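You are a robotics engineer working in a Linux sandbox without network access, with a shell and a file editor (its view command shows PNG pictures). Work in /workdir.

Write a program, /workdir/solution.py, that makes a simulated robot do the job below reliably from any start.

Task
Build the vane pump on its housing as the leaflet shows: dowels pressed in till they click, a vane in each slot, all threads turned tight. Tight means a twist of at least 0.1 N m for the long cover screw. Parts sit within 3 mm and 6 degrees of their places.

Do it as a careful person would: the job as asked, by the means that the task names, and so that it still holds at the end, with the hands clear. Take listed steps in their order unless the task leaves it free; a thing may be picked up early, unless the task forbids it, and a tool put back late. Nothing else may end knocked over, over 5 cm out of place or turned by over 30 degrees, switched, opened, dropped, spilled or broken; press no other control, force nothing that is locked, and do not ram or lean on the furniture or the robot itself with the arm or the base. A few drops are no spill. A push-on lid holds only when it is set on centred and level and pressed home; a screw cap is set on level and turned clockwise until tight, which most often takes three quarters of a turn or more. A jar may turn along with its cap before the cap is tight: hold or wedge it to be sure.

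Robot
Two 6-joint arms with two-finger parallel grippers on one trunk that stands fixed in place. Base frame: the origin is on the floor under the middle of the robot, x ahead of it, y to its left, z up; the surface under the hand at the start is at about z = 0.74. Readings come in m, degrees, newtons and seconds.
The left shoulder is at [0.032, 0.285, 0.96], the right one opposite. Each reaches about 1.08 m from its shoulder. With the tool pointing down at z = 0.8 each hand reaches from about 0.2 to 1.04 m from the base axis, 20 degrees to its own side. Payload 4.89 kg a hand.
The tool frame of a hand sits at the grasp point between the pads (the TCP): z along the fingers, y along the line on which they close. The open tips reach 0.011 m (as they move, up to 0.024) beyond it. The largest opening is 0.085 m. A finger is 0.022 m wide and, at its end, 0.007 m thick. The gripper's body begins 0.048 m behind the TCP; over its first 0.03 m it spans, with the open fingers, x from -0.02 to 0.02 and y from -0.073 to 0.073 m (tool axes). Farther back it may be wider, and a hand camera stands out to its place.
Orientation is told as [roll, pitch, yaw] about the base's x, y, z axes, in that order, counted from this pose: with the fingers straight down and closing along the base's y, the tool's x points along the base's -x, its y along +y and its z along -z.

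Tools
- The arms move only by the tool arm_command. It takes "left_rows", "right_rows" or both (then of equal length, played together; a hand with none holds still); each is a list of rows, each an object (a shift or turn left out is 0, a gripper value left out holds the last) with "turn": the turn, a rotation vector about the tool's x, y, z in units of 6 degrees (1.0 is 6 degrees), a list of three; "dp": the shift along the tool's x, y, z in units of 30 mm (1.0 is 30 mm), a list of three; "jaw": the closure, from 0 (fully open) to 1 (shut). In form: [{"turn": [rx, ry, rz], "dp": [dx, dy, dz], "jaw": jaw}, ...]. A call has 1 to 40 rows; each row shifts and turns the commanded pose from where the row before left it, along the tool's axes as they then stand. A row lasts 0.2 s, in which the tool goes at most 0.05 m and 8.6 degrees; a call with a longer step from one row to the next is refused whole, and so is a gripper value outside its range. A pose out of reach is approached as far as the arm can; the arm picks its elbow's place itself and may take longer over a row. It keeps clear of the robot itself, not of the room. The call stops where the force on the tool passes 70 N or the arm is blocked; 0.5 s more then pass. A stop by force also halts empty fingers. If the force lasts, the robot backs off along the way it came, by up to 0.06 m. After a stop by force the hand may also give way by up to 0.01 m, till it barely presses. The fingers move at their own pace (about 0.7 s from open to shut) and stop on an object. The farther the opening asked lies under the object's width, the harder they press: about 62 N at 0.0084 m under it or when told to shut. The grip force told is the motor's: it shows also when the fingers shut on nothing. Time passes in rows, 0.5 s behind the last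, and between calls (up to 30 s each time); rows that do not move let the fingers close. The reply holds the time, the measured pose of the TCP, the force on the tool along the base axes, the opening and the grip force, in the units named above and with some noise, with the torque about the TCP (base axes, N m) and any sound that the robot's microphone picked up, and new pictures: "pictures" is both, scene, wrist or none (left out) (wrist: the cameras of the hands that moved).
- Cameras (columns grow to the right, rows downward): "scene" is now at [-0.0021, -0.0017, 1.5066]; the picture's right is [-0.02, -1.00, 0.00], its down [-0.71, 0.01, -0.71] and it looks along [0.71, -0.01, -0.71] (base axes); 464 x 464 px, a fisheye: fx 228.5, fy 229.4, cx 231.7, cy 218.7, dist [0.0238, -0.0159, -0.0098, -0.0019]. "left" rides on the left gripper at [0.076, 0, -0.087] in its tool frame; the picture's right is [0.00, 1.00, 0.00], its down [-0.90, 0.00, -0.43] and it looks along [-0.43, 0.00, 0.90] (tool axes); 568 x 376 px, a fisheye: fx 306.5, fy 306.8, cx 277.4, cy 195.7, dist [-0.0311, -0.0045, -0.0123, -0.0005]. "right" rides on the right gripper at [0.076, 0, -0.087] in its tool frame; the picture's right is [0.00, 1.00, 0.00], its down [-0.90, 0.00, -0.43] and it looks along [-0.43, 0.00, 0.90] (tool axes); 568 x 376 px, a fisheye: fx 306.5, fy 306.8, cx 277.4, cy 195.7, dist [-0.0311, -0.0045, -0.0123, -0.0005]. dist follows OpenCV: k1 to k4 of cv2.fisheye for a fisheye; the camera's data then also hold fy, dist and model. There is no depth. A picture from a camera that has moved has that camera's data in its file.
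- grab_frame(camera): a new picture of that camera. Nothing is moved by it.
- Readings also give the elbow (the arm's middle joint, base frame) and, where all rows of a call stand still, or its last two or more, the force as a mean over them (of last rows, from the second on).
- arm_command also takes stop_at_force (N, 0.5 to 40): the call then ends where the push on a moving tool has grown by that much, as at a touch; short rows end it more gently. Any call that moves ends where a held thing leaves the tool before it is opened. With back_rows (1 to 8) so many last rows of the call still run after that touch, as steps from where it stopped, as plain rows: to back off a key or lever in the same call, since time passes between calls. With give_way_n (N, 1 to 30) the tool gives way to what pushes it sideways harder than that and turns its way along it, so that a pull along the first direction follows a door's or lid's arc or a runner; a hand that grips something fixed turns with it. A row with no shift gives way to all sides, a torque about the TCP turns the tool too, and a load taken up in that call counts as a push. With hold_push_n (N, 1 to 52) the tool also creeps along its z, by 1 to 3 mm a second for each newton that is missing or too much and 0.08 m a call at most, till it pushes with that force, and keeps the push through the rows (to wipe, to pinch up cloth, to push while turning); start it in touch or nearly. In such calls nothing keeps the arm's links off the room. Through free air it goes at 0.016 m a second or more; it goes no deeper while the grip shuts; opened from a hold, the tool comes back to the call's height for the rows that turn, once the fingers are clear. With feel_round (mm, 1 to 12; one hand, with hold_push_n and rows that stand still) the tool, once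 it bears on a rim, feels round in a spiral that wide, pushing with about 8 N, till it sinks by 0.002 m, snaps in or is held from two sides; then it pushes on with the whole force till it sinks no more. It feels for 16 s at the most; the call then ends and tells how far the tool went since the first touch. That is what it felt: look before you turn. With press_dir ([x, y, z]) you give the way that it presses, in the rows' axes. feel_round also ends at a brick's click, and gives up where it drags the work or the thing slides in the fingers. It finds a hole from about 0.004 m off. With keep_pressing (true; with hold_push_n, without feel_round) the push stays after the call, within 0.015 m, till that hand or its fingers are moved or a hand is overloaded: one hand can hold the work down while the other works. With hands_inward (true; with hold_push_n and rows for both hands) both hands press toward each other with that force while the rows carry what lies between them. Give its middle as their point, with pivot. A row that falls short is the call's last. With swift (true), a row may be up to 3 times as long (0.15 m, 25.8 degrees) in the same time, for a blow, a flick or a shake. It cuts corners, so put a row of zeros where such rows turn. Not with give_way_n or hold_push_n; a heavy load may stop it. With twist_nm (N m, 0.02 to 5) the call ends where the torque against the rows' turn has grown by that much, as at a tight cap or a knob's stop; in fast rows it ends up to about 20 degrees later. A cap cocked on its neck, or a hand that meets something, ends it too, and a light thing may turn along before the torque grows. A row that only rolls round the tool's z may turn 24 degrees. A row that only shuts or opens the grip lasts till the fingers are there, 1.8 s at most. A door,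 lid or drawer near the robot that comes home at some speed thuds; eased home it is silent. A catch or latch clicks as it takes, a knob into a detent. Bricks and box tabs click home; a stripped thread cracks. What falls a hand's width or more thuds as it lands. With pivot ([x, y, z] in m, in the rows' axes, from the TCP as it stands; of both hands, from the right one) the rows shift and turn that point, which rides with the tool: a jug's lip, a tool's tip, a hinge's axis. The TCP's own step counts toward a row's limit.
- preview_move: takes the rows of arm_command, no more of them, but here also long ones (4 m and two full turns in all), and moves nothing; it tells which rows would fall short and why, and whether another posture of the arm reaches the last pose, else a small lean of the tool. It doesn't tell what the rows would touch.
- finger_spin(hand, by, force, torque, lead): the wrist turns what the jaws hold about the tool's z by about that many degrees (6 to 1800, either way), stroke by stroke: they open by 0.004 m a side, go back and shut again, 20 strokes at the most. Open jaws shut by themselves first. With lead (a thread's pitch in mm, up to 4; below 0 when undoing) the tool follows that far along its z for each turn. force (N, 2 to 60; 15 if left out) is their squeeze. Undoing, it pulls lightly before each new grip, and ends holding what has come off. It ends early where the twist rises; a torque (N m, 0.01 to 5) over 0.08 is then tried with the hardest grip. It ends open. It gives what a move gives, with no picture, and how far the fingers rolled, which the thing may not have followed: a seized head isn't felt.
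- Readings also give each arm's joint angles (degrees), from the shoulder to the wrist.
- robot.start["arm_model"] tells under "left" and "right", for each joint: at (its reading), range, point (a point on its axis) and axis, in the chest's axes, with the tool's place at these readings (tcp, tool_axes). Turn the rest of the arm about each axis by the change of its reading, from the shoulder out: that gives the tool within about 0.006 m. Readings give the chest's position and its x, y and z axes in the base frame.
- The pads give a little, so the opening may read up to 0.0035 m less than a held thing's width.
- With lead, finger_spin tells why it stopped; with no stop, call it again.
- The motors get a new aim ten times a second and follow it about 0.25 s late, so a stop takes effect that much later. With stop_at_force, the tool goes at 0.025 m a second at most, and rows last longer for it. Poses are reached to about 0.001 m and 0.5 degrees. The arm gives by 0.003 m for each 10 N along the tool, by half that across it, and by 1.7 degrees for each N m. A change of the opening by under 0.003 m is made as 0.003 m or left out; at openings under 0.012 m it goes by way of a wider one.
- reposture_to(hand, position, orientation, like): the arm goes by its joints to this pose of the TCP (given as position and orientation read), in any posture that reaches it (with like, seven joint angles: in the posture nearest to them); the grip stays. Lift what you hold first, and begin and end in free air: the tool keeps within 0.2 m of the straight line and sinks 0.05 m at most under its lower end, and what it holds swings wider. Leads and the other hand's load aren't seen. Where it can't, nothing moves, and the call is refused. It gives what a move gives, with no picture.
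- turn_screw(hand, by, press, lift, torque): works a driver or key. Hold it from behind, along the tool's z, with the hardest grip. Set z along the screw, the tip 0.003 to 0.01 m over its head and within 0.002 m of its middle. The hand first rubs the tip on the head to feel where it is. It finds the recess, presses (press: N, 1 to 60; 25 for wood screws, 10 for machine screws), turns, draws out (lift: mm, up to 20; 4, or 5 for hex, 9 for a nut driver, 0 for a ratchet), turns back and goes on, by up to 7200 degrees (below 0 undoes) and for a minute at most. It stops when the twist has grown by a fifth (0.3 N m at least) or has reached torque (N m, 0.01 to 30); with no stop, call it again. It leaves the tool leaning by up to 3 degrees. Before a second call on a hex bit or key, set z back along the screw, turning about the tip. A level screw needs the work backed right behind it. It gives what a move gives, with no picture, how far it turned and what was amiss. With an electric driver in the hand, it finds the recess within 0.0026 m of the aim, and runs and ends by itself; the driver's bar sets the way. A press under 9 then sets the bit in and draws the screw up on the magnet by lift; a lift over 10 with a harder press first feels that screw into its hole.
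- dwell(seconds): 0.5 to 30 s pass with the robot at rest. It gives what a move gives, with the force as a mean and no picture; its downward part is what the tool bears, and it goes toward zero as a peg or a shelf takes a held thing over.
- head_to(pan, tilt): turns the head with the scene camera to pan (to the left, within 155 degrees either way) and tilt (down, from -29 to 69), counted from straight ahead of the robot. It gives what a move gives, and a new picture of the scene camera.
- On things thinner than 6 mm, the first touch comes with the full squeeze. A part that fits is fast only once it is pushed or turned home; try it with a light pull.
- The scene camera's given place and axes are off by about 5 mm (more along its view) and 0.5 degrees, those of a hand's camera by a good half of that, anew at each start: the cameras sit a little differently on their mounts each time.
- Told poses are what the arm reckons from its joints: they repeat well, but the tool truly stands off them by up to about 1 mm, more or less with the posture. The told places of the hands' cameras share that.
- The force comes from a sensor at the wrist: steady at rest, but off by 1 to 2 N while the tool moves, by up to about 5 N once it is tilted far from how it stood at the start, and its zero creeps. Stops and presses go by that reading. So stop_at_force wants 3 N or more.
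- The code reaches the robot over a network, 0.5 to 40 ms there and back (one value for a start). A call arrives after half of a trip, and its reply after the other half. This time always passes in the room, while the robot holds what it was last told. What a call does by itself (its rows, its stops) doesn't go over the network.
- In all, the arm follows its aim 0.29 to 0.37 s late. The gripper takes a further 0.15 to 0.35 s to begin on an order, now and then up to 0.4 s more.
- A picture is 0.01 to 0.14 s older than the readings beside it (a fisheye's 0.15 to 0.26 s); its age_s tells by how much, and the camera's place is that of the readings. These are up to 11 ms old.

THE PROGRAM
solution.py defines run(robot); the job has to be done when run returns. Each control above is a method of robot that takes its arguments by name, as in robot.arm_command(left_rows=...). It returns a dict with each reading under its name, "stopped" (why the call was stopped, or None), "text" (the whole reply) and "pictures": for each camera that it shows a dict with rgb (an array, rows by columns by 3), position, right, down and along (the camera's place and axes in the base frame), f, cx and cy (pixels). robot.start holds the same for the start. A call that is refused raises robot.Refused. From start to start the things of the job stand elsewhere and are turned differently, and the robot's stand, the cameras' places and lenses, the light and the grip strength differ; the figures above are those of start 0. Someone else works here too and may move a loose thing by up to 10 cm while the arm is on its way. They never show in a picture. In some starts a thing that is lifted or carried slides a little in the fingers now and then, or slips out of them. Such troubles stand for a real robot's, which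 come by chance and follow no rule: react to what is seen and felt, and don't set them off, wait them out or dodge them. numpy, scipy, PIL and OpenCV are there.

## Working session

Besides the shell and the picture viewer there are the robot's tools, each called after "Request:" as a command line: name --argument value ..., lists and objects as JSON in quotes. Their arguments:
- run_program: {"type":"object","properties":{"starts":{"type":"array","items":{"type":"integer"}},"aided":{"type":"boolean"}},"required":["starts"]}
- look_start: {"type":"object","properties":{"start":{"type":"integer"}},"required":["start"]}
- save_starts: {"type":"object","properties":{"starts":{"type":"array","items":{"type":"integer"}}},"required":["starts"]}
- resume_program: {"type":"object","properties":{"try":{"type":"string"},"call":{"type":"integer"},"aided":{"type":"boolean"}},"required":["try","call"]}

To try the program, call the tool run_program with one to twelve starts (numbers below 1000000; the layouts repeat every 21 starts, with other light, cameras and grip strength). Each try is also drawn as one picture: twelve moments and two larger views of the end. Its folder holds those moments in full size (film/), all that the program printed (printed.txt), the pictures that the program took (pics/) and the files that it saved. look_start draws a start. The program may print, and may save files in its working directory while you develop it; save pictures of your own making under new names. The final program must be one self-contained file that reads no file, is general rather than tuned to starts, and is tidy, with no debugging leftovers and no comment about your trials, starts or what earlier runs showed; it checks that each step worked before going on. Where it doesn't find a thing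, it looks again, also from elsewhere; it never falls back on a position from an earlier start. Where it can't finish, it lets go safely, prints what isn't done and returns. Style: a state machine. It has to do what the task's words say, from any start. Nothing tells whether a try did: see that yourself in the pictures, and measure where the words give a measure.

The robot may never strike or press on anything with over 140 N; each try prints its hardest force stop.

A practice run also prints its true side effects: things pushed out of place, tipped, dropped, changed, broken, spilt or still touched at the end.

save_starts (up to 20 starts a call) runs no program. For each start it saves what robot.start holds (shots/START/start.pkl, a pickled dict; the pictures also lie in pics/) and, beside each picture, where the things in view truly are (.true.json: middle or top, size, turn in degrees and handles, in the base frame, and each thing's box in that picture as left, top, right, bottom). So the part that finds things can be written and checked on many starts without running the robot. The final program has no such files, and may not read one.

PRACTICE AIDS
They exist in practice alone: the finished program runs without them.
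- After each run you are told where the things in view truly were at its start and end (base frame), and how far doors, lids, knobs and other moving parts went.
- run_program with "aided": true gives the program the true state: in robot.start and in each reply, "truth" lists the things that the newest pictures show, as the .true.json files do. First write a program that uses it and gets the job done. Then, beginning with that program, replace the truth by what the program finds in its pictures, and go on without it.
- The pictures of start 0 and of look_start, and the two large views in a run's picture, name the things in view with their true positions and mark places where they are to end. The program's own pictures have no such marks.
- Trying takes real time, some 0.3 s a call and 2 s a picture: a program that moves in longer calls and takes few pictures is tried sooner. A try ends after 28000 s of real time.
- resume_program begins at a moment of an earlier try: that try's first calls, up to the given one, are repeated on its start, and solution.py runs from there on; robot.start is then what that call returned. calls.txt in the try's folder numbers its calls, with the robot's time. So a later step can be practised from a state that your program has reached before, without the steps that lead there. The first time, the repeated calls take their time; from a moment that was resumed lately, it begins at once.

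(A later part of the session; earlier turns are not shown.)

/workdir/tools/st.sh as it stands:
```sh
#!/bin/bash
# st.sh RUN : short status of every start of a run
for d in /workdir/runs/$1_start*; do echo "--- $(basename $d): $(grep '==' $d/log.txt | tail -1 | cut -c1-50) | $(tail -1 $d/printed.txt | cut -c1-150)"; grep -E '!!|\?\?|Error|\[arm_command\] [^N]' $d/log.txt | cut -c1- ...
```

Request:
run_program --starts '[1,3,5,9,10,11,12,13,14,15,16,17]' --aided true

```text
start 1: the program ran to its end; ended at 732 s after 443 calls; force stops 0; side effects: none; picture: runs/033_start1/film.png
truly, at the start (base frame, m): vane pump housing middle [0.714, 0.054, 0.757], turned 23.0 degrees; lip seal middle [0.947, 0.214, 0.744], turned -56.0 degrees; bronze port plate middle [0.783, 0.338, 0.744], turned 126.0 degrees; cam ring middle [0.931, 0.05, 0.75], turned -85.0 degrees; slotted rotor middle [0.822, 0.218, 0.765], turned 171.0 degrees; carbon vane middle [0.84, -0.13, 0.754], turned 0.0 degrees; carbon vane middle [0.84, -0.17, 0.754], turned 0.0 degrees; carbon vane middle [0.84, -0.21, 0.754], turned 0.0 degrees; carbon vane middle [0.88, -0.13, 0.754], turned 0.0 degrees; carbon vane middle [0.88, -0.17, 0.754], turned 0.0 degrees; carbon vane middle [0.88, -0.21, 0.754], turned 0.0 degrees; vane pump cover middle [0.747, -0.272, 0.752], turned -33.0 degrees; stepped dowel middle [0.87, 0.308, 0.776], turned -90.0 degrees; stepped dowel middle [0.87, 0.274, 0.776], turned -90.0 degrees; long cover screw middle [0.87, -0.28, 0.768], turned -90.0 degrees; long cover screw middle [0.87, -0.32, 0.768], turned -90.0 degrees
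truly, at the end (base frame, m): vane pump housing middle [0.7, -0.05, 0.757], turned 90.0 degrees; bronze port plate middle [0.7, -0.05, 0.778], turned 90.0 degrees; cam ring middle [0.7, -0.049, 0.792], turned -90.0 degrees; slotted rotor middle [0.779, 0.118, 0.76], turned 156.0 degrees; carbon vane middle [0.84, -0.13, 0.754], turned 0.0 degrees; carbon vane middle [0.84, -0.17, 0.754], turned 0.0 degrees; carbon vane middle [0.84, -0.21, 0.754], turned 0.0 degrees; carbon vane middle [0.88, -0.13, 0.754], turned 0.0 degrees; carbon vane middle [0.88, -0.17, 0.754], turned 0.0 degrees; carbon vane middle [0.88, -0.21, 0.754], turned 0.0 degrees; vane pump cover middle [0.747, -0.272, 0.752], turned -33.0 degrees; stepped dowel middle [0.716, -0.015, 0.787], turned -104.0 degrees; long cover screw middle [0.87, -0.28, 0.768], turned -90.0 degrees; long cover screw middle [0.87, -0.32, 0.768], turned -90.0 degrees; electric cross screwdriver middle [0.85, -0.421, 0.899], turned 0.0 degrees; way bar (green end pushed in: it drives in; red: o middle [0.85, -0.426, 0.848], slid to 0.005 (shut -0.005, open 0.005)
truly, parts that move: way bar (green end pushed in: it drives in; red: o slides from -5 (shut) to 5 (open) mm: 5 at the start, 5 to 5 on the way, 5 at the end; electric cross screwdriver shaft turns from 0 (shut) to 360 (open) degrees: 0 at the start, 0 to 0 on the way, 0 at the end
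set_rotor: the rotor has left the fingers
take_stock: not found: rotor
take_stock: not found: rotor
take_stock: not found: rotor
take_stock: not found: rotor
take_stock: not found: rotor
take_stock: not found: rotor
Not done: 1 x rotor not built in; 6 x vane not built in; 1 x cover not built in; 2 x screw not built in

start 3: the program ran to its end; ended at 896 s after 489 calls; force stops 0; side effects: none; picture: runs/033_start3/film.png
truly, at the start (base frame, m): vane pump housing middle [0.809, 0.035, 0.757], turned 125.0 degrees; lip seal middle [0.947, 0.083, 0.744], turned 124.0 degrees; bronze port plate middle [0.942, 0.229, 0.744], turned 95.0 degrees; cam ring middle [0.675, 0.291, 0.75], turned 22.0 degrees; slotted rotor middle [0.71, 0.17, 0.765], turned 32.0 degrees; carbon vane middle [0.84, -0.08, 0.754], turned 0.0 degrees; carbon vane middle [0.84, -0.12, 0.754], turned 0.0 degrees; carbon vane middle [0.84, -0.16, 0.754], turned 0.0 degrees; carbon vane middle [0.88, -0.12, 0.754], turned 0.0 degrees; carbon vane middle [0.88, -0.16, 0.754], turned 0.0 degrees; vane pump cover middle [0.685, -0.141, 0.752], turned -23.0 degrees; stepped dowel middle [0.87, 0.358, 0.776], turned -90.0 degrees; stepped dowel middle [0.87, 0.324, 0.776], turned -90.0 degrees; long cover screw middle [0.87, -0.23, 0.768], turned -90.0 degrees; long cover screw middle [0.87, -0.27, 0.768], turned -90.0 degrees; electric cross screwdriver middle [0.85, -0.371, 0.899], turned 0.0 degrees
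truly, at the end (base frame, m): vane pump housing middle [0.702, 0.011, 0.757], turned 90.0 degrees; bronze port plate middle [0.702, 0.011, 0.778], turned 90.0 degrees; cam ring middle [0.702, 0.011, 0.792], turned -90.0 degrees; vane pump cover middle [0.701, 0.011, 0.814], turned -90.0 degrees; stepped dowel middle [0.686, -0.023, 0.787], turned -121.0 degrees; stepped dowel middle [0.718, 0.045, 0.787], turned -121.0 degrees; long cover screw middle [0.698, 0.048, 0.792], turned -84.0 degrees; long cover screw middle [0.706, -0.026, 0.792], turned -93.0 degrees; electric cross screwdriver middle [0.852, -0.373, 0.899], turned 1.0 degrees; way bar (green end pushed in: it drives in; red: o middle [0.851, -0.377, 0.848], slid to 0.005 (shut -0.005, open 0.005)
truly, parts that move: way bar (green end pushed in: it drives in; red: o slides from -5 (shut) to 5 (open) mm: 5 at the start, 5 to 5 on the way, 5 at the end; electric cross screwdriver shaft turns from 0 (shut) to 360 (open) degrees: 0 at the start, -4436.2 to 0 on the way, -4436.2 at the end
The pump is built.

start 5: the program ran to its end; ended at 2239 s after 1045 calls; force stops 0; side effects: none; picture: runs/033_start5/film.png
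truly, at the start (base frame, m): vane pump housing middle [0.985, 0.011, 0.757], turned -97.0 degrees; lip seal middle [1.085, 0.277, 0.744], turned -157.0 degrees; bronze port plate middle [0.805, 0.267, 0.744], turned -17.0 degrees; cam ring middle [0.852, 0.024, 0.75], turned -77.0 degrees; slotted rotor middle [0.755, 0.006, 0.765], turned 175.0 degrees; carbon vane middle [0.89, -0.18, 0.754], turned 0.0 degrees; carbon vane middle [0.89, -0.22, 0.754], turned 0.0 degrees; carbon vane middle [0.89, -0.26, 0.754], turned 0.0 degrees; carbon vane middle [0.93, -0.18, 0.754], turned 0.0 degrees; carbon vane middle [0.93, -0.22, 0.754], turned 0.0 degrees; carbon vane middle [0.93, -0.26, 0.754], turned 0.0 degrees; vane pump cover middle [0.772, -0.16, 0.752], turned 87.0 degrees; stepped dowel middle [0.92, 0.258, 0.776], turned -90.0 degrees; stepped dowel middle [0.92, 0.224, 0.776], turned -90.0 degrees; long cover screw middle [0.92, -0.33, 0.768], turned -90.0 degrees; long cover screw middle [0.92, -0.37, 0.768], turned -90.0 degrees
truly, at the end (base frame, m): vane pump housing middle [0.721, 0.0, 0.757], turned -91.0 degrees; lip seal middle [0.721, 0.001, 0.775], turned 175.0 degrees; bronze port plate middle [0.799, 0.221, 0.744], turned 0.0 degrees; cam ring middle [0.852, 0.024, 0.75], turned -77.0 degrees; slotted rotor middle [0.74, 0.12, 0.765], turned 165.0 degrees; vane pump cover middle [0.772, -0.16, 0.752], turned 87.0 degrees; stepped dowel middle [0.705, -0.033, 0.787], turned -105.0 degrees; stepped dowel middle [0.738, 0.034, 0.787], turned -105.0 degrees; long cover screw middle [0.92, -0.33, 0.768], turned -90.0 degrees; long cover screw middle [0.92, -0.37, 0.768], turned -90.0 degrees; electric cross screwdriver middle [0.9, -0.471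, 0.899], turned 0.0 degrees; way bar (green end pushed in: it drives in; red: o middle [0.9, -0.476, 0.848], slid to 0.005 (shut -0.005, open 0.005)
truly, parts that move: way bar (green end pushed in: it drives in; red: o slides from -5 (shut) to 5 (open) mm: 5 at the start, 5 to 5 on the way, 5 at the end; electric cross screwdriver shaft turns from 0 (shut) to 360 (open) degrees: 0 at the start, 0 to 0 on the way, 0 at the end
calibrate: the port plate is not under the fingers
press_seal: the lip seal does not go home
set_dowel: the pump is not where it was
set_plate: the port plate does not go in
set_plate: the port plate does not go in
set_plate: the port plate does not go in
set_plate: the port plate does not go in
set_plate: the port plate does not go in
set_plate: the port plate does not go in
set_plate: the port plate does not go in
Not done: 1 x port plate not built in; 1 x cam ring not built in; 1 x rotor not built in; 6 x vane not built in; 1 x cover not built in; 2 x screw not built in

start 9: the program ran to its end; ended at 881 s after 464 calls; force stops 0; side effects: none; picture: runs/033_start9/film.png
truly, at the start (base frame, m): vane pump housing middle [0.779, -0.058, 0.757], turned -59.0 degrees; lip seal middle [0.773, 0.107, 0.744], turned -157.0 degrees; bronze port plate middle [0.917, 0.007, 0.744], turned 50.0 degrees; cam ring middle [0.833, 0.401, 0.75], turned -144.0 degrees; slotted rotor middle [1.014, 0.345, 0.765], turned -19.0 degrees; carbon vane middle [0.89, -0.18, 0.754], turned 0.0 degrees; carbon vane middle [0.89, -0.22, 0.754], turned 0.0 degrees; carbon vane middle [0.89, -0.26, 0.754], turned 0.0 degrees; carbon vane middle [0.93, -0.18, 0.754], turned 0.0 degrees; carbon vane middle [0.93, -0.22, 0.754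], turned 0.0 degrees; carbon vane middle [0.93, -0.26, 0.754], turned 0.0 degrees; vane pump cover middle [0.779, -0.268, 0.752], turned 101.0 degrees; stepped dowel middle [0.92, 0.258, 0.776], turned -90.0 degrees; stepped dowel middle [0.92, 0.224, 0.776], turned -90.0 degrees; long cover screw middle [0.92, -0.33, 0.768], turned -90.0 degrees; long cover screw middle [0.92, -0.37, 0.768], turned -90.0 degrees
truly, at the end (base frame, m): vane pump housing middle [0.734, -0.059, 0.757], turned -88.0 degrees; bronze port plate middle [0.734, -0.059, 0.778], turned 91.0 degrees; cam ring middle [0.735, -0.059, 0.792], turned 91.0 degrees; slotted rotor middle [1.041, 0.37, 0.761], turned -47.0 degrees; carbon vane middle [0.89, -0.18, 0.754], turned 0.0 degrees; carbon vane middle [0.89, -0.22, 0.754], turned 0.0 degrees; carbon vane middle [0.89, -0.26, 0.754], turned 0.0 degrees; carbon vane middle [0.93, -0.18, 0.754], turned 0.0 degrees; carbon vane middle [0.93, -0.22, 0.754], turned 0.0 degrees; carbon vane middle [0.93, -0.26, 0.754], turned 0.0 degrees; vane pump cover middle [0.779, -0.268, 0.752], turned 101.0 degrees; stepped dowel middle [0.75, -0.024, 0.787], turned -100.0 degrees; long cover screw middle [0.92, -0.33, 0.768], turned -90.0 degrees; long cover screw middle [0.92, -0.37, 0.768], turned -90.0 degrees; electric cross screwdriver middle [0.9, -0.471, 0.899], turned 0.0 degrees; way bar (green end pushed in: it drives in; red: o middle [0.9, -0.475, 0.848], slid to 0.005 (shut -0.005, open 0.005)
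truly, parts that move: electric cross screwdriver shaft turns from 0 (shut) to 360 (open) degrees: 0 at the start, 0 to 0 on the way, 0 at the end; way bar (green end pushed in: it drives in; red: o slides from -5 (shut) to 5 (open) mm: 5 at the start, 5 to 5 on the way, 5 at the end
press_seal: the lip seal does not go home
set_rotor: the rotor has left the fingers
take_stock: not found: rotor
take_stock: not found: rotor
take_stock: not found: rotor
take_stock: not found: rotor
take_stock: not found: rotor
take_stock: not found: rotor
Not done: 1 x rotor not built in; 6 x vane not built in; 1 x cover not built in; 2 x screw not built in

start 10: the program ran to its end; ended at 864 s after 462 calls; force stops 0; side effects: none; picture: runs/033_start10/film.png
truly, at the start (base frame, m): vane pump housing middle [0.758, -0.033, 0.757], turned 12.0 degrees; lip seal middle [0.787, -0.132, 0.744], turned 159.0 degrees; bronze port plate middle [0.936, 0.002, 0.744], turned -148.0 degrees; cam ring middle [0.941, 0.126, 0.75], turned -100.0 degrees; slotted rotor middle [0.805, 0.276, 0.765], turned -153.0 degrees; vane pump cover middle [0.74, -0.296, 0.752], turned 158.0 degrees; stepped dowel middle [0.92, 0.258, 0.776], turned -90.0 degrees; stepped dowel middle [0.92, 0.224, 0.776], turned -90.0 degrees; long cover screw middle [0.92, -0.33, 0.768], turned -90.0 degrees; long cover screw middle [0.92, -0.37, 0.768], turned -90.0 degrees; electric cross screwdriver middle [0.9, -0.471, 0.899], turned 0.0 degrees; way bar (green end pushed in: it drives in; red: o middle [0.9, -0.475, 0.848], slid to 0.005 (shut -0.005, open 0.005); electric cross screwdriver shaft middle [0.9, -0.47, 0.795], turned to 0.0 degrees (shut 0.0, open 360.0)
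truly, at the end (base frame, m): vane pump housing middle [0.729, -0.03, 0.757], turned 89.0 degrees; bronze port plate middle [0.729, -0.03, 0.778], turned -91.0 degrees; cam ring middle [0.729, -0.029, 0.792], turned -91.0 degrees; slotted rotor middle [0.729, -0.03, 0.788], turned -151.0 degrees; carbon vane middle [0.717, -0.037, 0.792], turned 29.0 degrees; carbon vane middle [0.717, -0.023, 0.792], turned -31.0 degrees; carbon vane middle [0.729, -0.045, 0.792], turned 89.0 degrees; vane pump cover middle [0.729, -0.029, 0.814], turned -91.0 degrees; stepped dowel middle [0.713, -0.064, 0.787], turned -105.0 degrees; stepped dowel middle [0.746, 0.004, 0.788], turned -105.0 degrees; long cover screw middle [0.726, 0.007, 0.792], turned -64.0 degrees; long cover screw middle [0.733, -0.067, 0.792], turned -79.0 degrees; electric cross screwdriver middle [0.902, -0.472, 0.899], turned 1.0 degrees; way bar (green end pushed in: it drives in; red: o middle [0.902, -0.476, 0.848], slid to 0.005 (shut -0.005, open 0.005)
truly, parts that move: way bar (green end pushed in: it drives in; red: o slides from -5 (shut) to 5 (open) mm: 5 at the start, 5 to 5 on the way, 5 at the end; electric cross screwdriver shaft turns from 0 (shut) to 360 (open) degrees: 0 at the start, -4510.9 to 0 on the way, -4510.9 at the end
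The pump is built.

start 11: the program ran to its end; ended at 2094 s after 967 calls; force stops 0; side effects: none; picture: runs/033_start11/film.png
truly, at the start (base frame, m): vane pump housing middle [0.731, -0.108, 0.757], turned -117.0 degrees; lip seal middle [0.792, 0.333, 0.744], turned -141.0 degrees; bronze port plate middle [1.009, 0.376, 0.744], turned 129.0 degrees; cam ring middle [0.857, 0.079, 0.75], turned 14.0 degrees; slotted rotor middle [0.673, 0.081, 0.765], turned 91.0 degrees; carbon vane middle [0.84, -0.18, 0.754], turned 0.0 degrees; carbon vane middle [0.84, -0.22, 0.754], turned 0.0 degrees; carbon vane middle [0.84, -0.26, 0.754], turned 0.0 degrees; carbon vane middle [0.88, -0.22, 0.754], turned 0.0 degrees; carbon vane middle [0.88, -0.26, 0.754], turned 0.0 degrees; vane pump cover middle [0.697, -0.27, 0.752], turned -5.0 degrees; stepped dowel middle [0.87, 0.258, 0.776], turned -90.0 degrees; stepped dowel middle [0.87, 0.224, 0.776], turned -90.0 degrees; long cover screw middle [0.87, -0.33, 0.768], turned -90.0 degrees; long cover screw middle [0.87, -0.37, 0.768], turned -90.0 degrees; electric cross screwdriver middle [0.85, -0.471, 0.899], turned 0.0 degrees
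truly, at the end (base frame, m): vane pump housing middle [0.691, -0.061, 0.757], turned -90.0 degrees; lip seal middle [0.691, -0.061, 0.77], turned -169.0 degrees; bronze port plate middle [0.691, -0.061, 0.778], turned 90.0 degrees; cam ring middle [0.692, -0.061, 0.792], turned -90.0 degrees; slotted rotor middle [0.692, -0.061, 0.788], turned 90.0 degrees; carbon vane middle [0.679, -0.068, 0.792], turned 30.0 degrees; carbon vane middle [0.679, -0.053, 0.792], turned -29.0 degrees; carbon vane middle [0.691, -0.045, 0.792], turned -90.0 degrees; carbon vane middle [0.705, -0.068, 0.792], turned 150.0 degrees; carbon vane middle [0.706, -0.053, 0.792], turned 30.0 degrees; vane pump cover middle [0.692, -0.06, 0.814], turned 90.0 degrees; stepped dowel middle [0.676, -0.095, 0.787], turned -102.0 degrees; stepped dowel middle [0.707, -0.027, 0.787], turned -104.0 degrees; long cover screw middle [0.687, -0.024, 0.792], turned -66.0 degrees; long cover screw middle [0.696, -0.098, 0.792], turned -75.0 degrees; electric cross screwdriver middle [0.848, -0.472, 0.899], turned 0.0 degrees
truly, parts that move: way bar (green end pushed in: it drives in; red: o slides from -5 (shut) to 5 (open) mm: 5 at the start, 5 to 5 on the way, 5 at the end; electric cross screwdriver shaft turns from 0 (shut) to 360 (open) degrees: 0 at the start, 0 to 0 on the way, 0 at the end
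finish: the driver does not go in
recover: the driver does not go in
recover: the driver does not go in
recover: the driver does not go in
recover: the driver does not go in
recover: the driver does not go in
recover: the driver does not go in
Not done: tidying up

start 12: the program ran to its end; ended at 950 s after 520 calls; force stops 0; side effects: none; picture: runs/033_start12/film.png
truly, at the start (base frame, m): vane pump housing middle [0.771, 0.02, 0.757], turned -24.0 degrees; lip seal middle [0.998, -0.031, 0.744], turned 114.0 degrees; bronze port plate middle [0.756, 0.257, 0.744], turned 121.0 degrees; cam ring middle [0.929, 0.124, 0.75], turned -101.0 degrees; slotted rotor middle [1.007, 0.027, 0.765], turned 88.0 degrees; carbon vane middle [0.89, -0.16, 0.754], turned 0.0 degrees; carbon vane middle [0.93, -0.16, 0.754], turned 0.0 degrees; vane pump cover middle [0.761, -0.145, 0.752], turned 46.0 degrees; stepped dowel middle [0.92, 0.358, 0.776], turned -90.0 degrees; stepped dowel middle [0.92, 0.324, 0.776], turned -90.0 degrees; long cover screw middle [0.92, -0.23, 0.768], turned -90.0 degrees; long cover screw middle [0.92, -0.27, 0.768], turned -90.0 degrees; electric cross screwdriver middle [0.9, -0.371, 0.899], turned 0.0 degrees; way bar (green end pushed in: it drives in; red: o middle [0.9, -0.375, 0.848], slid to 0.005 (shut -0.005, open 0.005); electric cross screwdriver shaft middle [0.9, -0.37, 0.795], turned to 0.0 degrees (shut 0.0, open 360.0)
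truly, at the end (base frame, m): vane pump housing middle [0.72, -0.011, 0.757], turned -90.0 degrees; bronze port plate middle [0.72, -0.011, 0.778], turned 90.0 degrees; cam ring middle [0.72, -0.011, 0.792], turned 90.0 degrees; slotted rotor middle [0.721, -0.011, 0.788], turned 89.0 degrees; carbon vane middle [0.707, -0.018, 0.792], turned 30.0 degrees; carbon vane middle [0.708, -0.004, 0.792], turned -31.0 degrees; carbon vane middle [0.72, -0.025, 0.792], turned 89.0 degrees; carbon vane middle [0.733, -0.018, 0.792], turned -31.0 degrees; carbon vane middle [0.721, 0.003, 0.792], turned -89.0 degrees; vane pump cover middle [0.721, -0.011, 0.814], turned 90.0 degrees; stepped dowel middle [0.704, -0.045, 0.787], turned -120.0 degrees; stepped dowel middle [0.736, 0.023, 0.787], turned -122.0 degrees; long cover screw middle [0.716, 0.026, 0.792], turned -98.0 degrees; long cover screw middle [0.724, -0.048, 0.792], turned -86.0 degrees; electric cross screwdriver middle [0.903, -0.37, 0.899], turned 0.0 degrees; way bar (green end pushed in: it drives in; red: o middle [0.902, -0.375, 0.848], slid to 0.005 (shut -0.005, open 0.005)
truly, parts that move: way bar (green end pushed in: it drives in; red: o slides from -5 (shut) to 5 (open) mm: 5 at the start, 5 to 5 on the way, 5 at the end; electric cross screwdriver shaft turns from 0 (shut) to 360 (open) degrees: 0 at the start, 0 to 0 on the way, 0 at the end
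set_seal: the lip seal is not where it was
The pump is built.

start 13: the program ran to its end; ended at 975 s after 523 calls; force stops 0; side effects: none; picture: runs/033_start13/film.png
truly, at the start (base frame, m): vane pump housing middle [0.867, 0.086, 0.757], turned 19.0 degrees; lip seal middle [0.971, 0.268, 0.744], turned -131.0 degrees; bronze port plate middle [0.77, 0.242, 0.744], turned -76.0 degrees; cam ring middle [0.683, -0.036, 0.75], turned 62.0 degrees; slotted rotor middle [0.787, 0.39, 0.765], turned -170.0 degrees; carbon vane middle [0.84, -0.08, 0.754], turned 0.0 degrees; carbon vane middle [0.84, -0.12, 0.754], turned 0.0 degrees; carbon vane middle [0.84, -0.16, 0.754], turned 0.0 degrees; carbon vane middle [0.88, -0.08, 0.754], turned 0.0 degrees; carbon vane middle [0.88, -0.12, 0.754], turned 0.0 degrees; carbon vane middle [0.88, -0.16, 0.754], turned 0.0 degrees; vane pump cover middle [0.747, -0.206, 0.752], turned 148.0 degrees; stepped dowel middle [0.87, 0.358, 0.776], turned -90.0 degrees; stepped dowel middle [0.87, 0.324, 0.776], turned -90.0 degrees; long cover screw middle [0.87, -0.23, 0.768], turned -90.0 degrees; long cover screw middle [0.87, -0.27, 0.768], turned -90.0 degrees
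truly, at the end (base frame, m): vane pump housing middle [0.702, -0.05, 0.757], turned -90.0 degrees; bronze port plate middle [0.702, -0.05, 0.778], turned -90.0 degrees; cam ring middle [0.702, -0.05, 0.792], turned 90.0 degrees; slotted rotor middle [0.702, -0.05, 0.788], turned 149.0 degrees; carbon vane middle [0.69, -0.043, 0.792], turned -31.0 degrees; carbon vane middle [0.702, -0.064, 0.792], turned 89.0 degrees; carbon vane middle [0.716, -0.043, 0.792], turned 29.0 degrees; vane pump cover middle [0.702, -0.051, 0.814], turned -90.0 degrees; stepped dowel middle [0.718, -0.016, 0.787], turned -123.0 degrees; stepped dowel middle [0.686, -0.084, 0.787], turned -136.0 degrees; long cover screw middle [0.706, -0.087, 0.792], turned -116.0 degrees; long cover screw middle [0.698, -0.013, 0.792], turned -97.0 degrees; electric cross screwdriver middle [0.85, -0.369, 0.899], turned 0.0 degrees; way bar (green end pushed in: it drives in; red: o middle [0.85, -0.374, 0.849], slid to 0.005 (shut -0.005, open 0.005)
truly, parts that move: way bar (green end pushed in: it drives in; red: o slides from -5 (shut) to 5 (open) mm: 5 at the start, 5 to 5 on the way, 5 at the end; electric cross screwdriver shaft turns from 0 (shut) to 360 (open) degrees: 0 at the start, -4439 to 0 on the way, -4439 at the end
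set_plate: the port plate is not where it was
The pump is built.

start 14: the program ran to its end; ended at 832 s after 456 calls; force stops 0; side effects: none; picture: runs/033_start14/film.png
truly, at the start (base frame, m): vane pump housing middle [0.863, -0.022, 0.757], turned -91.0 degrees; lip seal middle [0.969, 0.159, 0.744], turned 130.0 degrees; bronze port plate middle [0.758, 0.085, 0.744], turned -176.0 degrees; cam ring middle [0.883, 0.129, 0.75], turned 92.0 degrees; slotted rotor middle [0.693, 0.287, 0.765], turned 47.0 degrees; carbon vane middle [0.84, -0.18, 0.754], turned 0.0 degrees; carbon vane middle [0.84, -0.22, 0.754], turned 0.0 degrees; carbon vane middle [0.84, -0.26, 0.754], turned 0.0 degrees; carbon vane middle [0.88, -0.18, 0.754], turned 0.0 degrees; carbon vane middle [0.88, -0.22, 0.754], turned 0.0 degrees; carbon vane middle [0.88, -0.26, 0.754], turned 0.0 degrees; vane pump cover middle [0.681, -0.041, 0.752], turned 132.0 degrees; stepped dowel middle [0.87, 0.258, 0.776], turned -90.0 degrees; stepped dowel middle [0.87, 0.224, 0.776], turned -90.0 degrees; long cover screw middle [0.87, -0.33, 0.768], turned -90.0 degrees; long cover screw middle [0.87, -0.37, 0.768], turned -90.0 degrees
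truly, at the end (base frame, m): vane pump housing middle [0.66, 0.09, 0.757], turned -90.0 degrees; bronze port plate middle [0.66, 0.089, 0.778], turned 90.0 degrees; cam ring middle [0.661, 0.089, 0.792], turned 90.0 degrees; vane pump cover middle [0.66, 0.09, 0.814], turned 90.0 degrees; stepped dowel middle [0.644, 0.056, 0.787], turned -104.0 degrees; stepped dowel middle [0.676, 0.124, 0.787], turned -89.0 degrees; long cover screw middle [0.656, 0.127, 0.792], turned -69.0 degrees; long cover screw middle [0.664, 0.053, 0.792], turned -67.0 degrees; electric cross screwdriver middle [0.853, -0.472, 0.899], turned 1.0 degrees; way bar (green end pushed in: it drives in; red: o middle [0.852, -0.476, 0.848], slid to 0.005 (shut -0.005, open 0.005)
truly, parts that move: way bar (green end pushed in: it drives in; red: o slides from -5 (shut) to 5 (open) mm: 5 at the start, 5 to 5 on the way, 5 at the end; electric cross screwdriver shaft turns from 0 (shut) to 360 (open) degrees: 0 at the start, -4514.2 to 0 on the way, -4514.2 at the end
The pump is built.

start 15: the program ran to its end; ended at 1623 s after 798 calls; force stops 0; side effects: none; picture: runs/033_start15/film.png
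truly, at the start (base frame, m): vane pump housing middle [0.921, -0.104, 0.757], turned 18.0 degrees; lip seal middle [0.732, -0.165, 0.744], turned 106.0 degrees; bronze port plate middle [0.773, 0.049, 0.744], turned 25.0 degrees; cam ring middle [0.764, 0.21, 0.75], turned -27.0 degrees; slotted rotor middle [0.926, 0.03, 0.765], turned 84.0 degrees; carbon vane middle [0.84, -0.18, 0.754], turned 0.0 degrees; carbon vane middle [0.84, -0.22, 0.754], turned 0.0 degrees; carbon vane middle [0.84, -0.26, 0.754], turned 0.0 degrees; carbon vane middle [0.88, -0.18, 0.754], turned 0.0 degrees; carbon vane middle [0.88, -0.22, 0.754], turned 0.0 degrees; carbon vane middle [0.88, -0.26, 0.754], turned 0.0 degrees; vane pump cover middle [0.991, -0.338, 0.752], turned -66.0 degrees; stepped dowel middle [0.87, 0.258, 0.776], turned -90.0 degrees; stepped dowel middle [0.87, 0.224, 0.776], turned -90.0 degrees; long cover screw middle [0.87, -0.33, 0.768], turned -90.0 degrees; long cover screw middle [0.87, -0.37, 0.768], turned -90.0 degrees
truly, at the end (base frame, m): vane pump housing middle [0.669, -0.05, 0.757], turned 90.0 degrees; bronze port plate middle [0.67, -0.05, 0.778], turned 90.0 degrees; cam ring middle [0.669, -0.05, 0.792], turned -90.0 degrees; vane pump cover middle [0.669, -0.05, 0.814], turned 91.0 degrees; long cover screw middle [0.665, -0.014, 0.792], turned -65.0 degrees; long cover screw middle [0.674, -0.087, 0.792], turned -82.0 degrees; electric cross screwdriver middle [0.849, -0.468, 0.899], turned 0.0 degrees; way bar (green end pushed in: it drives in; red: o middle [0.849, -0.474, 0.849], slid to 0.005 (shut -0.005, open 0.005)
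truly, parts that move: way bar (green end pushed in: it drives in; red: o slides from -5 (shut) to 5 (open) mm: 5 at the start, 5 to 5 on the way, 5 at the end; electric cross screwdriver shaft turns from 0 (shut) to 360 (open) degrees: 0 at the start, -9597.2 to 0 on the way, -9597.2 at the end
tighten: the driver is not between the fingers
finish: the driver does not go in
recover: the driver does not go in
recover: the driver does not go in
recover: the driver does not go in
The pump is built.

start 16: the program ran to its end; ended at 865 s after 470 calls; force stops 0; side effects: none; picture: runs/033_start16/film.png
truly, at the start (base frame, m): vane pump housing middle [0.754, 0.236, 0.757], turned -174.0 degrees; lip seal middle [0.855, -0.048, 0.744], turned -122.0 degrees; bronze port plate middle [0.756, -0.101, 0.744], turned -178.0 degrees; cam ring middle [0.903, 0.059, 0.75], turned 90.0 degrees; slotted rotor middle [1.016, 0.205, 0.765], turned -18.0 degrees; carbon vane middle [0.84, -0.18, 0.754], turned 0.0 degrees; carbon vane middle [0.84, -0.22, 0.754], turned 0.0 degrees; carbon vane middle [0.84, -0.26, 0.754], turned 0.0 degrees; carbon vane middle [0.88, -0.18, 0.754], turned 0.0 degrees; carbon vane middle [0.88, -0.22, 0.754], turned 0.0 degrees; carbon vane middle [0.88, -0.26, 0.754], turned 0.0 degrees; vane pump cover middle [0.763, -0.324, 0.752], turned -152.0 degrees; stepped dowel middle [0.87, 0.258, 0.776], turned -90.0 degrees; stepped dowel middle [0.87, 0.224, 0.776], turned -90.0 degrees; long cover screw middle [0.87, -0.33, 0.768], turned -90.0 degrees; long cover screw middle [0.87, -0.37, 0.768], turned -90.0 degrees
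truly, at the end (base frame, m): vane pump housing middle [0.689, 0.039, 0.757], turned 90.0 degrees; bronze port plate middle [0.689, 0.039, 0.778], turned -90.0 degrees; cam ring middle [0.689, 0.039, 0.792], turned 90.0 degrees; slotted rotor middle [0.689, 0.039, 0.788], turned -32.0 degrees; carbon vane middle [0.677, 0.032, 0.792], turned 29.0 degrees; carbon vane middle [0.677, 0.047, 0.792], turned -31.0 degrees; carbon vane middle [0.689, 0.025, 0.792], turned 88.0 degrees; carbon vane middle [0.701, 0.031, 0.792], turned 148.0 degrees; carbon vane middle [0.703, 0.046, 0.792], turned 29.0 degrees; vane pump cover middle [0.689, 0.039, 0.814], turned -90.0 degrees; stepped dowel middle [0.705, 0.073, 0.787], turned -105.0 degrees; stepped dowel middle [0.673, 0.005, 0.787], turned -105.0 degrees; long cover screw middle [0.693, 0.002, 0.792], turned -83.0 degrees; long cover screw middle [0.685, 0.076, 0.792], turned -68.0 degrees; electric cross screwdriver middle [0.853, -0.472, 0.899], turned 0.0 degrees; way bar (green end pushed in: it drives in; red: o middle [0.852, -0.476, 0.848], slid to 0.005 (shut -0.005, open 0.005)
truly, parts that move: way bar (green end pushed in: it drives in; red: o slides from -5 (shut) to 5 (open) mm: 5 at the start, 5 to 5 on the way, 5 at the end; electric cross screwdriver shaft turns from 0 (shut) to 360 (open) degrees: 0 at the start, -4425.8 to 0 on the way, -4425.8 at the end
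The pump is built.

start 17: the program ran to its end; ended at 533 s after 299 calls; force stops 0; side effects: none; picture: runs/033_start17/film.png
truly, at the start (base frame, m): vane pump housing middle [0.736, -0.081, 0.757], turned -99.0 degrees; lip seal middle [0.892, 0.009, 0.744], turned 95.0 degrees; bronze port plate middle [0.918, 0.142, 0.744], turned -111.0 degrees; cam ring middle [0.705, 0.281, 0.75], turned -128.0 degrees; slotted rotor middle [0.849, 0.101, 0.765], turned 129.0 degrees; carbon vane middle [0.84, -0.08, 0.754], turned 0.0 degrees; carbon vane middle [0.84, -0.12, 0.754], turned 0.0 degrees; carbon vane middle [0.84, -0.16, 0.754], turned 0.0 degrees; carbon vane middle [0.88, -0.08, 0.754], turned 0.0 degrees; carbon vane middle [0.88, -0.12, 0.754], turned 0.0 degrees; carbon vane middle [0.88, -0.16, 0.754], turned 0.0 degrees; vane pump cover middle [0.742, 0.172, 0.752], turned 7.0 degrees; stepped dowel middle [0.87, 0.358, 0.776], turned -90.0 degrees; stepped dowel middle [0.87, 0.324, 0.776], turned -90.0 degrees; long cover screw middle [0.87, -0.23, 0.768], turned -90.0 degrees; long cover screw middle [0.87, -0.27, 0.768], turned -90.0 degrees
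truly, at the end (base frame, m): vane pump housing middle [0.701, -0.051, 0.757], turned -90.0 degrees; bronze port plate middle [0.701, -0.05, 0.778], turned 90.0 degrees; cam ring middle [0.701, -0.05, 0.792], turned 90.0 degrees; slotted rotor middle [0.701, -0.051, 0.788], turned 89.0 degrees; carbon vane middle [0.689, -0.058, 0.792], turned 28.0 degrees; carbon vane middle [0.689, -0.043, 0.792], turned -30.0 degrees; carbon vane middle [0.84, -0.16, 0.754], turned 0.0 degrees; carbon vane middle [0.88, -0.08, 0.754], turned 0.0 degrees; carbon vane middle [0.88, -0.12, 0.754], turned 0.0 degrees; carbon vane middle [0.88, -0.16, 0.754], turned 0.0 degrees; vane pump cover middle [0.742, 0.172, 0.752], turned 7.0 degrees; stepped dowel middle [0.685, -0.085, 0.787], turned -136.0 degrees; stepped dowel middle [0.717, -0.017, 0.787], turned -121.0 degrees; long cover screw middle [0.87, -0.23, 0.768], turned -90.0 degrees; long cover screw middle [0.87, -0.27, 0.768], turned -90.0 degrees; electric cross screwdriver middle [0.85, -0.371, 0.899], turned 0.0 degrees
truly, parts that move: way bar (green end pushed in: it drives in; red: o slides from -5 (shut) to 5 (open) mm: 5 at the start, 5 to 5 on the way, 5 at the end; electric cross screwdriver shaft turns from 0 (shut) to 360 (open) degrees: 0 at the start, 0 to 0 on the way, 0 at the end
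set_vane: the vane has left the fingers
EXC RuntimeError('stray')
```

```bash
cd /workdir; W=210 N=9 tools/st.sh 033 | grep -v "it sank and bears" 
```

```text
--- 033_start1:  443 #149 == done  t=732 cpu=110 | Not done: 1 x rotor not built in; 6 x vane not built in; 1 x cover not built in; 2 x screw not built in
 263 #119       [arm_command] stopped in row 5 (left hand): the held thing left the tool; the commanded pose is now the measured one 
 263 #119 !! set_rotor: the rotor has left the fingers
 263 #119    ?? LOST rotor at (769.9 57.6 814.2 y39.2 l0.2)
 266 #119    ?? MOVED rotor by [  9.  60. -80.] at [0.779, 0.118, 0.76] yaw 156.0 tilt 51
 266 #119    ?? [{'name': 'slotted rotor', 'centre': [0.779, 0.118, 0.76], 'size': [0.041, 0.042, 0.051], 'yaw': 156.0, 'tilt': 51, 'foot_top_z': [0.722, 0.798]}]
 293 #124 !! take_stock: not found: rotor
 293 #124    ?? LOST rotor at (769.9 57.6 814.2 y39.2 l0.2)
 296 #124    ?? [{'name': 'slotted rotor', 'centre': [0.779, 0.118, 0.76], 'size': [0.041, 0.042, 0.051], 'yaw': 156.0, 'tilt': 51, 'foot_top_z': [0.722, 0.798]}]
--- 033_start10:  462 #283 == done  t=864 cpu=41 | The pump is built.
 108 #46     ?? MOVED lip seal by [-1.  1.  8.] at [0.73, -0.029, 0.778] yaw 158.0 tilt 1
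 396 #230    ?? SLID
 399 #230    ?? HELD screw off(tool) [-0.2 -0.1 -3.1] tilt 0 dyaw -0
 411 #238    ?? SLID
 413 #243    ?? SLID
 418 #243    ?? HELD screw off(tool) [-0.   0.2 -2.4] tilt 0 dyaw -0
--- 033_start11:  902 #564 == done  t=1918 cpu=47 | Not done: tidying up
 100 #43     ?? MOVED lip seal by [-0. -0.  8.] at [0.691, -0.061, 0.778] yaw -170.0 tilt 3
 350 #203    ?? SLID
 357 #203    ?? HELD vane off(tool) [-1.5 -0.3 -6.1] tilt 1 dyaw -0
 391 #225    ?? SLID
 393 #225    ?? HELD screw off(tool) [-0.7  0.6 -2.4] tilt 1 dyaw -0
 397 #230    ?? HELD screw off(tool) [ 0.1  0.1 -2.7] tilt 0 dyaw -0
 409 #238    ?? SLID
 411 #238    ?? HELD screw off(tool) [-0.4  0.5 -2.9] tilt 0 dyaw 0
--- 033_start12:  520 #314 == done  t=950 cpu=62 | The pump is built.
 110 #36     ?? MOVED lip seal by [ 72. -21.   0.] at [0.912, 0.0, 0.744] yaw 115.0 tilt 0
 110 #37  !! set_seal: the lip seal is not where it was
 159 #59     ?? MOVED lip seal by [-1. -1.  8.] at [0.719, -0.011, 0.778] yaw 115.0 tilt 2
 358 #191    ?? SLID
 361 #191    ?? HELD vane off(tool) [-0.4  0.2 -3.5] tilt 1 dyaw -0
 429 #241    ?? HELD screw off(tool) [-2.3 -0.4  0.3] tilt 1 dyaw -0
--- 033_start13:  523 #308 == done  t=975 cpu=59 | The pump is built.
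 195 #77     ?? MOVED port plate by [ 31. -51.   0.] at [0.801, 0.191, 0.744] yaw -75.0 tilt 0
 195 #78  !! set_plate: the port plate is not where it was
 452 #250    ?? SLID
 454 #250    ?? HELD screw off(tool) [ 0.5  0.1 -4.8] tilt 1 dyaw 0
 461 #255    ?? HELD screw off(tool) [ 0.6  0.2 -4.3] tilt 1 dyaw 0
 496 #270    ?? HELD driver off(tool) [-0.4  0.3  2.2] tilt 0 dyaw -0
 496 #276    ?? SLID
--- 033_start14:  456 #286 == done  t=832 cpu=38 | The pump is built.
 107 #46     ?? MOVED lip seal by [-0. -0.  8.] at [0.661, 0.089, 0.778] yaw 130.0 tilt 1
 348 #206    ?? SLID
 352 #206    ?? HELD vane off(tool) [-1.8 -0.7 -5. ] tilt 0 dyaw -0
 390 #233    ?? SLID
 398 #233    ?? HELD screw off(tool) [-0.4 -0.4 -3.1] tilt 0 dyaw 0
--- 033_start15:  798 #475 == done  t=1623 cpu=66 | The pump is built.
 110 #46     ?? MOVED lip seal by [-0. -0.  8.] at [0.67, -0.051, 0.778] yaw 106.0 tilt 2
 395 #223    ?? SLID
 397 #223    ?? HELD screw off(tool) [ 0.1  0.2 -3. ] tilt 0 dyaw -0
 401 #228    ?? HELD screw off(tool) [ 0.2 -0.2 -3.1] tilt 0 dyaw -0
 413 #236    ?? SLID
 415 #236    ?? HELD screw off(tool) [ 0.3  0.4 -3.6] tilt 1 dyaw -0
 422 #241    ?? HELD screw off(tool) [-0.3 -0.1 -2.9] tilt 1 dyaw -0
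 433 #243 !! tighten: the driver is not between the fingers
 472 #260    ?? SLID
--- 033_start16:  470 #286 == done  t=864 cpu=40 | The pump is built.
 114 #46     ?? MOVED lip seal by [-1.  1.  8.] at [0.69, 0.04, 0.778] yaw -122.0 tilt 2
 366 #206    ?? SLID
 369 #206    ?? HELD vane off(tool) [-0.7  1.  -3.4] tilt 1 dyaw 0
 405 #228    ?? SLID
 407 #228    ?? HELD screw off(tool) [ 0.8  1.  -2.4] tilt 0 dyaw 0
 414 #233    ?? HELD screw off(tool) [ 0.5  1.4 -3.1] tilt 0 dyaw 0
 428 #246    ?? SLID
 432 #246    ?? HELD screw off(tool) [ 0.5  1.2 -3.9] tilt 0 dyaw 0
--- 033_start17:  296 #147 == lost  t=530 cpu=36 | EXC RuntimeError('stray')
  95 #43     ?? MOVED lip seal by [ 0. -1.  8.] at [0.737, -0.082, 0.778] yaw 86.0 tilt 2
 296 #147       [arm_command] stopped in row 6 (right hand): the held thing left the tool; the commanded pose is now the measured one 
 296 #147 !! set_vane: the vane has left the fingers
 296 #147    ?? LOST vane at (839.2 -159.7 788.2 y-179.9 l0.1)
 299 #147    ?? [{'name': 'carbon vane', 'centre': [0.689, -0.058, 0.792], 'size': [0.012, 0.005, 0.02], 'yaw': 28.0, 'tilt': 0, 'foot_top_z': [0.782, 0.802]}, {'name': 'carbon vane', 'centre': [0.689, -0.043, 
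    if th.shape not in LOOSE: raise RuntimeError("stray")
RuntimeError: stray
--- 033_start3:  489 #306 == done  t=896 cpu=38 | The pump is built.
 109 #46     ?? MOVED lip seal by [2. 1. 8.] at [0.703, 0.01, 0.778] yaw 123.0 tilt 3
 367 #216    ?? SLID
 376 #216    ?? HELD vane off(tool) [-0.1 -0.5 -5.3] tilt 0 dyaw 0
 388 #224    ?? SLID
 411 #232    ?? HELD screw off(tool) [-2.3  0.7 -0.3] tilt 1 dyaw 0
 447 #266    ?? SLID
 450 #266    ?? HELD screw off(tool) [-0.5  0.7 -3.3] tilt 0 dyaw -0
--- 033_start5: 1039 #511 == done  t=2222 cpu=229 | Not done: 1 x port plate not built in; 1 x cam ring not built in; 1 x rotor not built in; 6 x vane not built in; 1 x cover not built in; 2 x screw not
  49 #18  !! calibrate: the port plate is not under the fingers
 140 #52     ?? MOVED housing by [  3. -12.   0.] at [0.949, 0.099, 0.757] yaw -94.0 tilt 0
 165 #58     ?? HELD lip seal off(tool) [ 1.7 -0.4 -1.4] tilt 0 dyaw 0
 186 #71     ?? MOVED lip seal by [-1. -0.  6.] at [0.72, -0.019, 0.776] yaw 173.0 tilt 13
 206 #73  !! press_seal: the lip seal does not go home
 235 #81     ?? MOVED lip seal by [-1. -0.  5.] at [0.719, -0.013, 0.775] yaw 171.0 tilt 18
 259 #83     ?? MOVED housing by [ 3. 12.  0.] at [0.722, 0.0, 0.757] yaw -91.0 tilt 0
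 259 #83     ?? MOVED lip seal by [ 3. 12.  6.] at [0.722, 0.0, 0.776] yaw 172.0 tilt 26
 270 #87  !! set_dowel: the pump is not where it was
--- 033_start9:  464 #144 == done  t=881 cpu=125 | Not done: 1 x rotor not built in; 6 x vane not built in; 1 x cover not built in; 2 x screw not built in
  97 #46     ?? SLID
 102 #46     ?? HELD lip seal off(tool) [ 1.8  0.2 -1.7] tilt 1 dyaw 0
 106 #46     ?? MOVED lip seal by [-0.  1.  6.] at [0.74, -0.05, 0.776] yaw -156.0 tilt 15
 126 #48  !! press_seal: the lip seal does not go home
 155 #56     ?? MOVED lip seal by [ 1. -0.  5.] at [0.734, -0.058, 0.775] yaw -157.0 tilt 20
 264 #100    ?? HELD cam ring off(tool) [ 0.4 -0.3  5.7] tilt 0 dyaw -0
 264 #106    ?? SLID
 284 #114       [arm_command] stopped in row 7 (left hand): the held thing left the tool; the commanded pose is now the measured one 
 284 #114 !! set_rotor: the rotor has left the fingers
```

```bash
cd /workdir; for s in 1 3 5 9 10 11 12 13 14 15 16 17; do echo "-- $s"; grep -B1 -E "\?\? SLID" runs/033_start$s/log.txt | grep "in hand" | cut -c1-130 | head -7; done; echo; grep -E "\?\? HELD" runs/033_start*/log.txt | awk '{print}' | grep -vE "screw|vane" | cut -c10-130 | head -40
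```

```text
-- 1
-- 3
 367 #216    in hand vane [-0.04  0.18  6.01 -0.01  0.02  0.01] 0.85 0.23 of [0.7  0.7  0.85 0.79 0.82]
 388 #224    in hand cover [-0.02  0.1   2.02  0.02  0.54 -0.12] 0.96 0.90 of [0.96 0.96 0.43 0.29 0.28]
 447 #266    in hand screw [ 0.04 -0.33  2.9   0.01  0.   -0.  ] 0.87 0.79 of [0.76 0.87 0.77 0.84 0.8 ]
-- 5
-- 9
  97 #46     in hand lip seal [-0.46  0.07  1.91  0.24  0.7  -0.  ] 1.00 0.92 of [0.96 1.   0.4  0.3  0.36]
 264 #106    in hand cam ring [ 0.04  0.01  5.2   0.01 -0.1   0.04] 0.93 0.91 of [0.24 0.93 0.93 0.92 0.11]
-- 10
 396 #230    in hand screw [-0.05 -0.24  2.69 -0.1   0.02  0.  ] 0.87 0.78 of [0.77 0.87 0.89 0.82 0.87]
 411 #238    in hand screw [-0.13 -0.28 -1.96 -0.32  0.1  -0.  ] 0.82 0.79 of [0.82 0.82 0.8  0.66 0.56]
 413 #243    in hand screw [ 0.01  0.1   4.04 -0.   -0.    0.  ] 0.87 0.79 of [0.75 0.87 0.84 0.84 0.85]
-- 11
 350 #203    in hand vane [ 0.15  0.09  6.19 -0.   -0.02  0.  ] 0.88 0.29 of [0.67 0.68 0.88 0.86 0.8 ]
 391 #225    in hand screw [-0.12 -0.56  2.65 -0.04  0.02 -0.  ] 0.78 0.77 of [0.72 0.78 0.68 0.65 0.65]
 409 #238    in hand screw [-0.06 -0.33  3.19 -0.64  0.11  0.  ] 0.77 0.79 of [0.71 0.77 0.68 0.52 0.52]
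 429 #251    in hand driver [ 2.03 -0.41 -2.05 -0.08 -0.47  0.04] 0.67 1.00 of [0.67 0.47 0.36 0.35 0.35]
-- 12
 358 #191    in hand vane [ 0.55  0.39  3.82  0.01 -0.03  0.03] 0.90 0.28 of [0.82 0.9  0.93 0.88 0.65]
-- 13
 452 #250    in hand screw [0.04 0.01 4.24 0.36 0.03 0.  ] 0.77 0.77 of [0.61 0.77 0.75 0.57 0.56]
 496 #276    in hand driver [-0.8  -0.17  3.68 -0.04  0.28  0.04] 0.93 1.00 of [0.74 0.93 0.79 0.65 0.62]
-- 14
 348 #206    in hand vane [ 0.53 -0.06  4.75 -0.   -0.05 -0.  ] 0.87 0.28 of [0.67 0.87 0.87 0.85 0.78]
 390 #233    in hand screw [-0.03 -0.22  2.7   0.54 -0.1  -0.  ] 0.89 0.78 of [0.75 0.89 0.72 0.76 0.77]
-- 15
 395 #223    in hand screw [-0.07 -0.32  2.71  0.03  0.   -0.  ] 0.69 0.79 of [0.56 0.69 0.52 0.5  0.44]
 413 #236    in hand screw [-0.01 -0.2   3.26 -0.31  0.04  0.  ] 0.57 0.78 of [0.48 0.57 0.36 0.39 0.35]
 472 #260    in hand driver [ 2.16 -0.41 -2.02 -0.13 -0.66  0.02] 0.57 1.00 of [0.57 0.4  0.37 0.32 0.31]
 768 #471    in hand driver [ 0.11  0.21  2.51  0.07 -0.22 -0.01] 0.73 0.71 of [0.63 0.73 0.45 0.51 0.51]
-- 16
 366 #206    in hand vane [ 0.09  0.15  3.59 -0.   -0.    0.01] 0.85 0.23 of [0.67 0.85 0.83 0.83 0.75]
 405 #228    in hand screw [-0.04 -0.12  3.22 -0.9   0.15 -0.  ] 0.84 0.78 of [0.73 0.84 0.7  0.62 0.59]
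 428 #246    in hand screw [-0.03 -0.29  3.26 -0.21  0.03  0.  ] 0.87 0.79 of [0.76 0.87 0.79 0.79 0.71]
-- 17

start11/log.txt: 431 #251    ?? HELD driver off(tool) [-1.4  0.8  2.7] tilt 1 dyaw 1
start11/log.txt: 435 #256    ?? HELD driver off(tool) [-2.2  0.8  2.8] tilt 1 dyaw 1
start11/log.txt: 438 #261    ?? HELD driver off(tool) [-1.1  0.4  2.3] tilt 0 dyaw 1
start11/log.txt: 440 #267    ?? HELD driver off(tool) [-2.1  0.2  1.9] tilt 1 dyaw 1
start11/log.txt: 443 #272    ?? HELD driver off(tool) [-1.9 -0.1  2.6] tilt 1 dyaw 1
start11/log.txt: 446 #277    ?? HELD driver off(tool) [-1.3  0.7  2.4] tilt 0 dyaw 1
start11/log.txt: 451 #283    ?? HELD driver off(tool) [-1.3  0.6  2.3] tilt 0 dyaw 1
start11/log.txt: 461 #288    ?? HELD driver off(tool) [-1.7  0.7  2.4] tilt 0 dyaw 0
start11/log.txt: 470 #293    ?? HELD driver off(tool) [-1.8  0.5  2.4] tilt 1 dyaw 0
start11/log.txt: 481 #298    ?? HELD driver off(tool) [-1.7  0.4  2.8] tilt 1 dyaw 0
start11/log.txt: 492 #303    ?? HELD driver off(tool) [-1.4 -0.2  2.3] tilt 0 dyaw 0
start11/log.txt: 499 #308    ?? HELD driver off(tool) [-2.3 -0.1  2.4] tilt 0 dyaw 1
start11/log.txt: 507 #313    ?? HELD driver off(tool) [-1.8  0.4  2.7] tilt 0 dyaw 0
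start11/log.txt: 513 #318    ?? HELD driver off(tool) [-2.   0.5  2. ] tilt 1 dyaw 0
start11/log.txt: 519 #324    ?? HELD driver off(tool) [-1.6  0.4  2.4] tilt 1 dyaw -0
start11/log.txt: 529 #329    ?? HELD driver off(tool) [-1.6  0.5  2.7] tilt 0 dyaw 0
start11/log.txt: 536 #334    ?? HELD driver off(tool) [-1.7  0.7  2.2] tilt 1 dyaw 0
start11/log.txt: 546 #339    ?? HELD driver off(tool) [-1.7  0.2  2.4] tilt 0 dyaw 0
start11/log.txt: 558 #344    ?? HELD driver off(tool) [-1.8 -0.3  2.4] tilt 0 dyaw 0
start11/log.txt: 568 #349    ?? HELD driver off(tool) [-2.  -0.   2.4] tilt 0 dyaw 0
start11/log.txt: 578 #354    ?? HELD driver off(tool) [-1.5  0.4  2.7] tilt 0 dyaw 0
start11/log.txt: 584 #359    ?? HELD driver off(tool) [-2.  -0.3  3. ] tilt 0 dyaw 0
start11/log.txt: 590 #365    ?? HELD driver off(tool) [-1.7  0.6  2.6] tilt 0 dyaw 0
start11/log.txt: 599 #370    ?? HELD driver off(tool) [-1.7  0.2  2.6] tilt 0 dyaw 0
start11/log.txt: 608 #375    ?? HELD driver off(tool) [-1.8  0.2  2.8] tilt 0 dyaw 0
start11/log.txt: 616 #380    ?? HELD driver off(tool) [-2.3 -0.2  2.6] tilt 0 dyaw 0
start11/log.txt: 625 #385    ?? HELD driver off(tool) [-1.4 -0.3  2.6] tilt 0 dyaw -0
start11/log.txt: 633 #390    ?? HELD driver off(tool) [-1.6 -0.1  2.5] tilt 0 dyaw 0
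start11/log.txt: 641 #395    ?? HELD driver off(tool) [-1.6  0.4  2.4] tilt 0 dyaw 0
start11/log.txt: 647 #400    ?? HELD driver off(tool) [-1.4  0.6  2.4] tilt 0 dyaw 0
start11/log.txt: 655 #406    ?? HELD driver off(tool) [-1.6 -0.3  2.7] tilt 0 dyaw 0
start11/log.txt: 664 #411    ?? HELD driver off(tool) [-1.9  0.3  2.7] tilt 0 dyaw 0
start11/log.txt: 671 #416    ?? HELD driver off(tool) [-1.4  0.3  2.6] tilt 1 dyaw 1
start11/log.txt: 680 #421    ?? HELD driver off(tool) [-1.9 -0.1  2.6] tilt 0 dyaw 0
start11/log.txt: 689 #426    ?? HELD driver off(tool) [-1.7  0.4  2.7] tilt 0 dyaw 0
start11/log.txt: 697 #431    ?? HELD driver off(tool) [-2.2 -0.2  2.6] tilt 0 dyaw -0
start11/log.txt: 705 #436    ?? HELD driver off(tool) [-2.   0.6  2.5] tilt 0 dyaw -0
start11/log.txt: 711 #441    ?? HELD driver off(tool) [-1.5 -0.3  2.5] tilt 0 dyaw 0
start11/log.txt: 718 #447    ?? HELD driver off(tool) [-1.5  0.2  2.4] tilt 0 dyaw 0
start11/log.txt: 726 #452    ?? HELD driver off(tool) [-1.6  0.   2.6] tilt 0 dyaw 0
```

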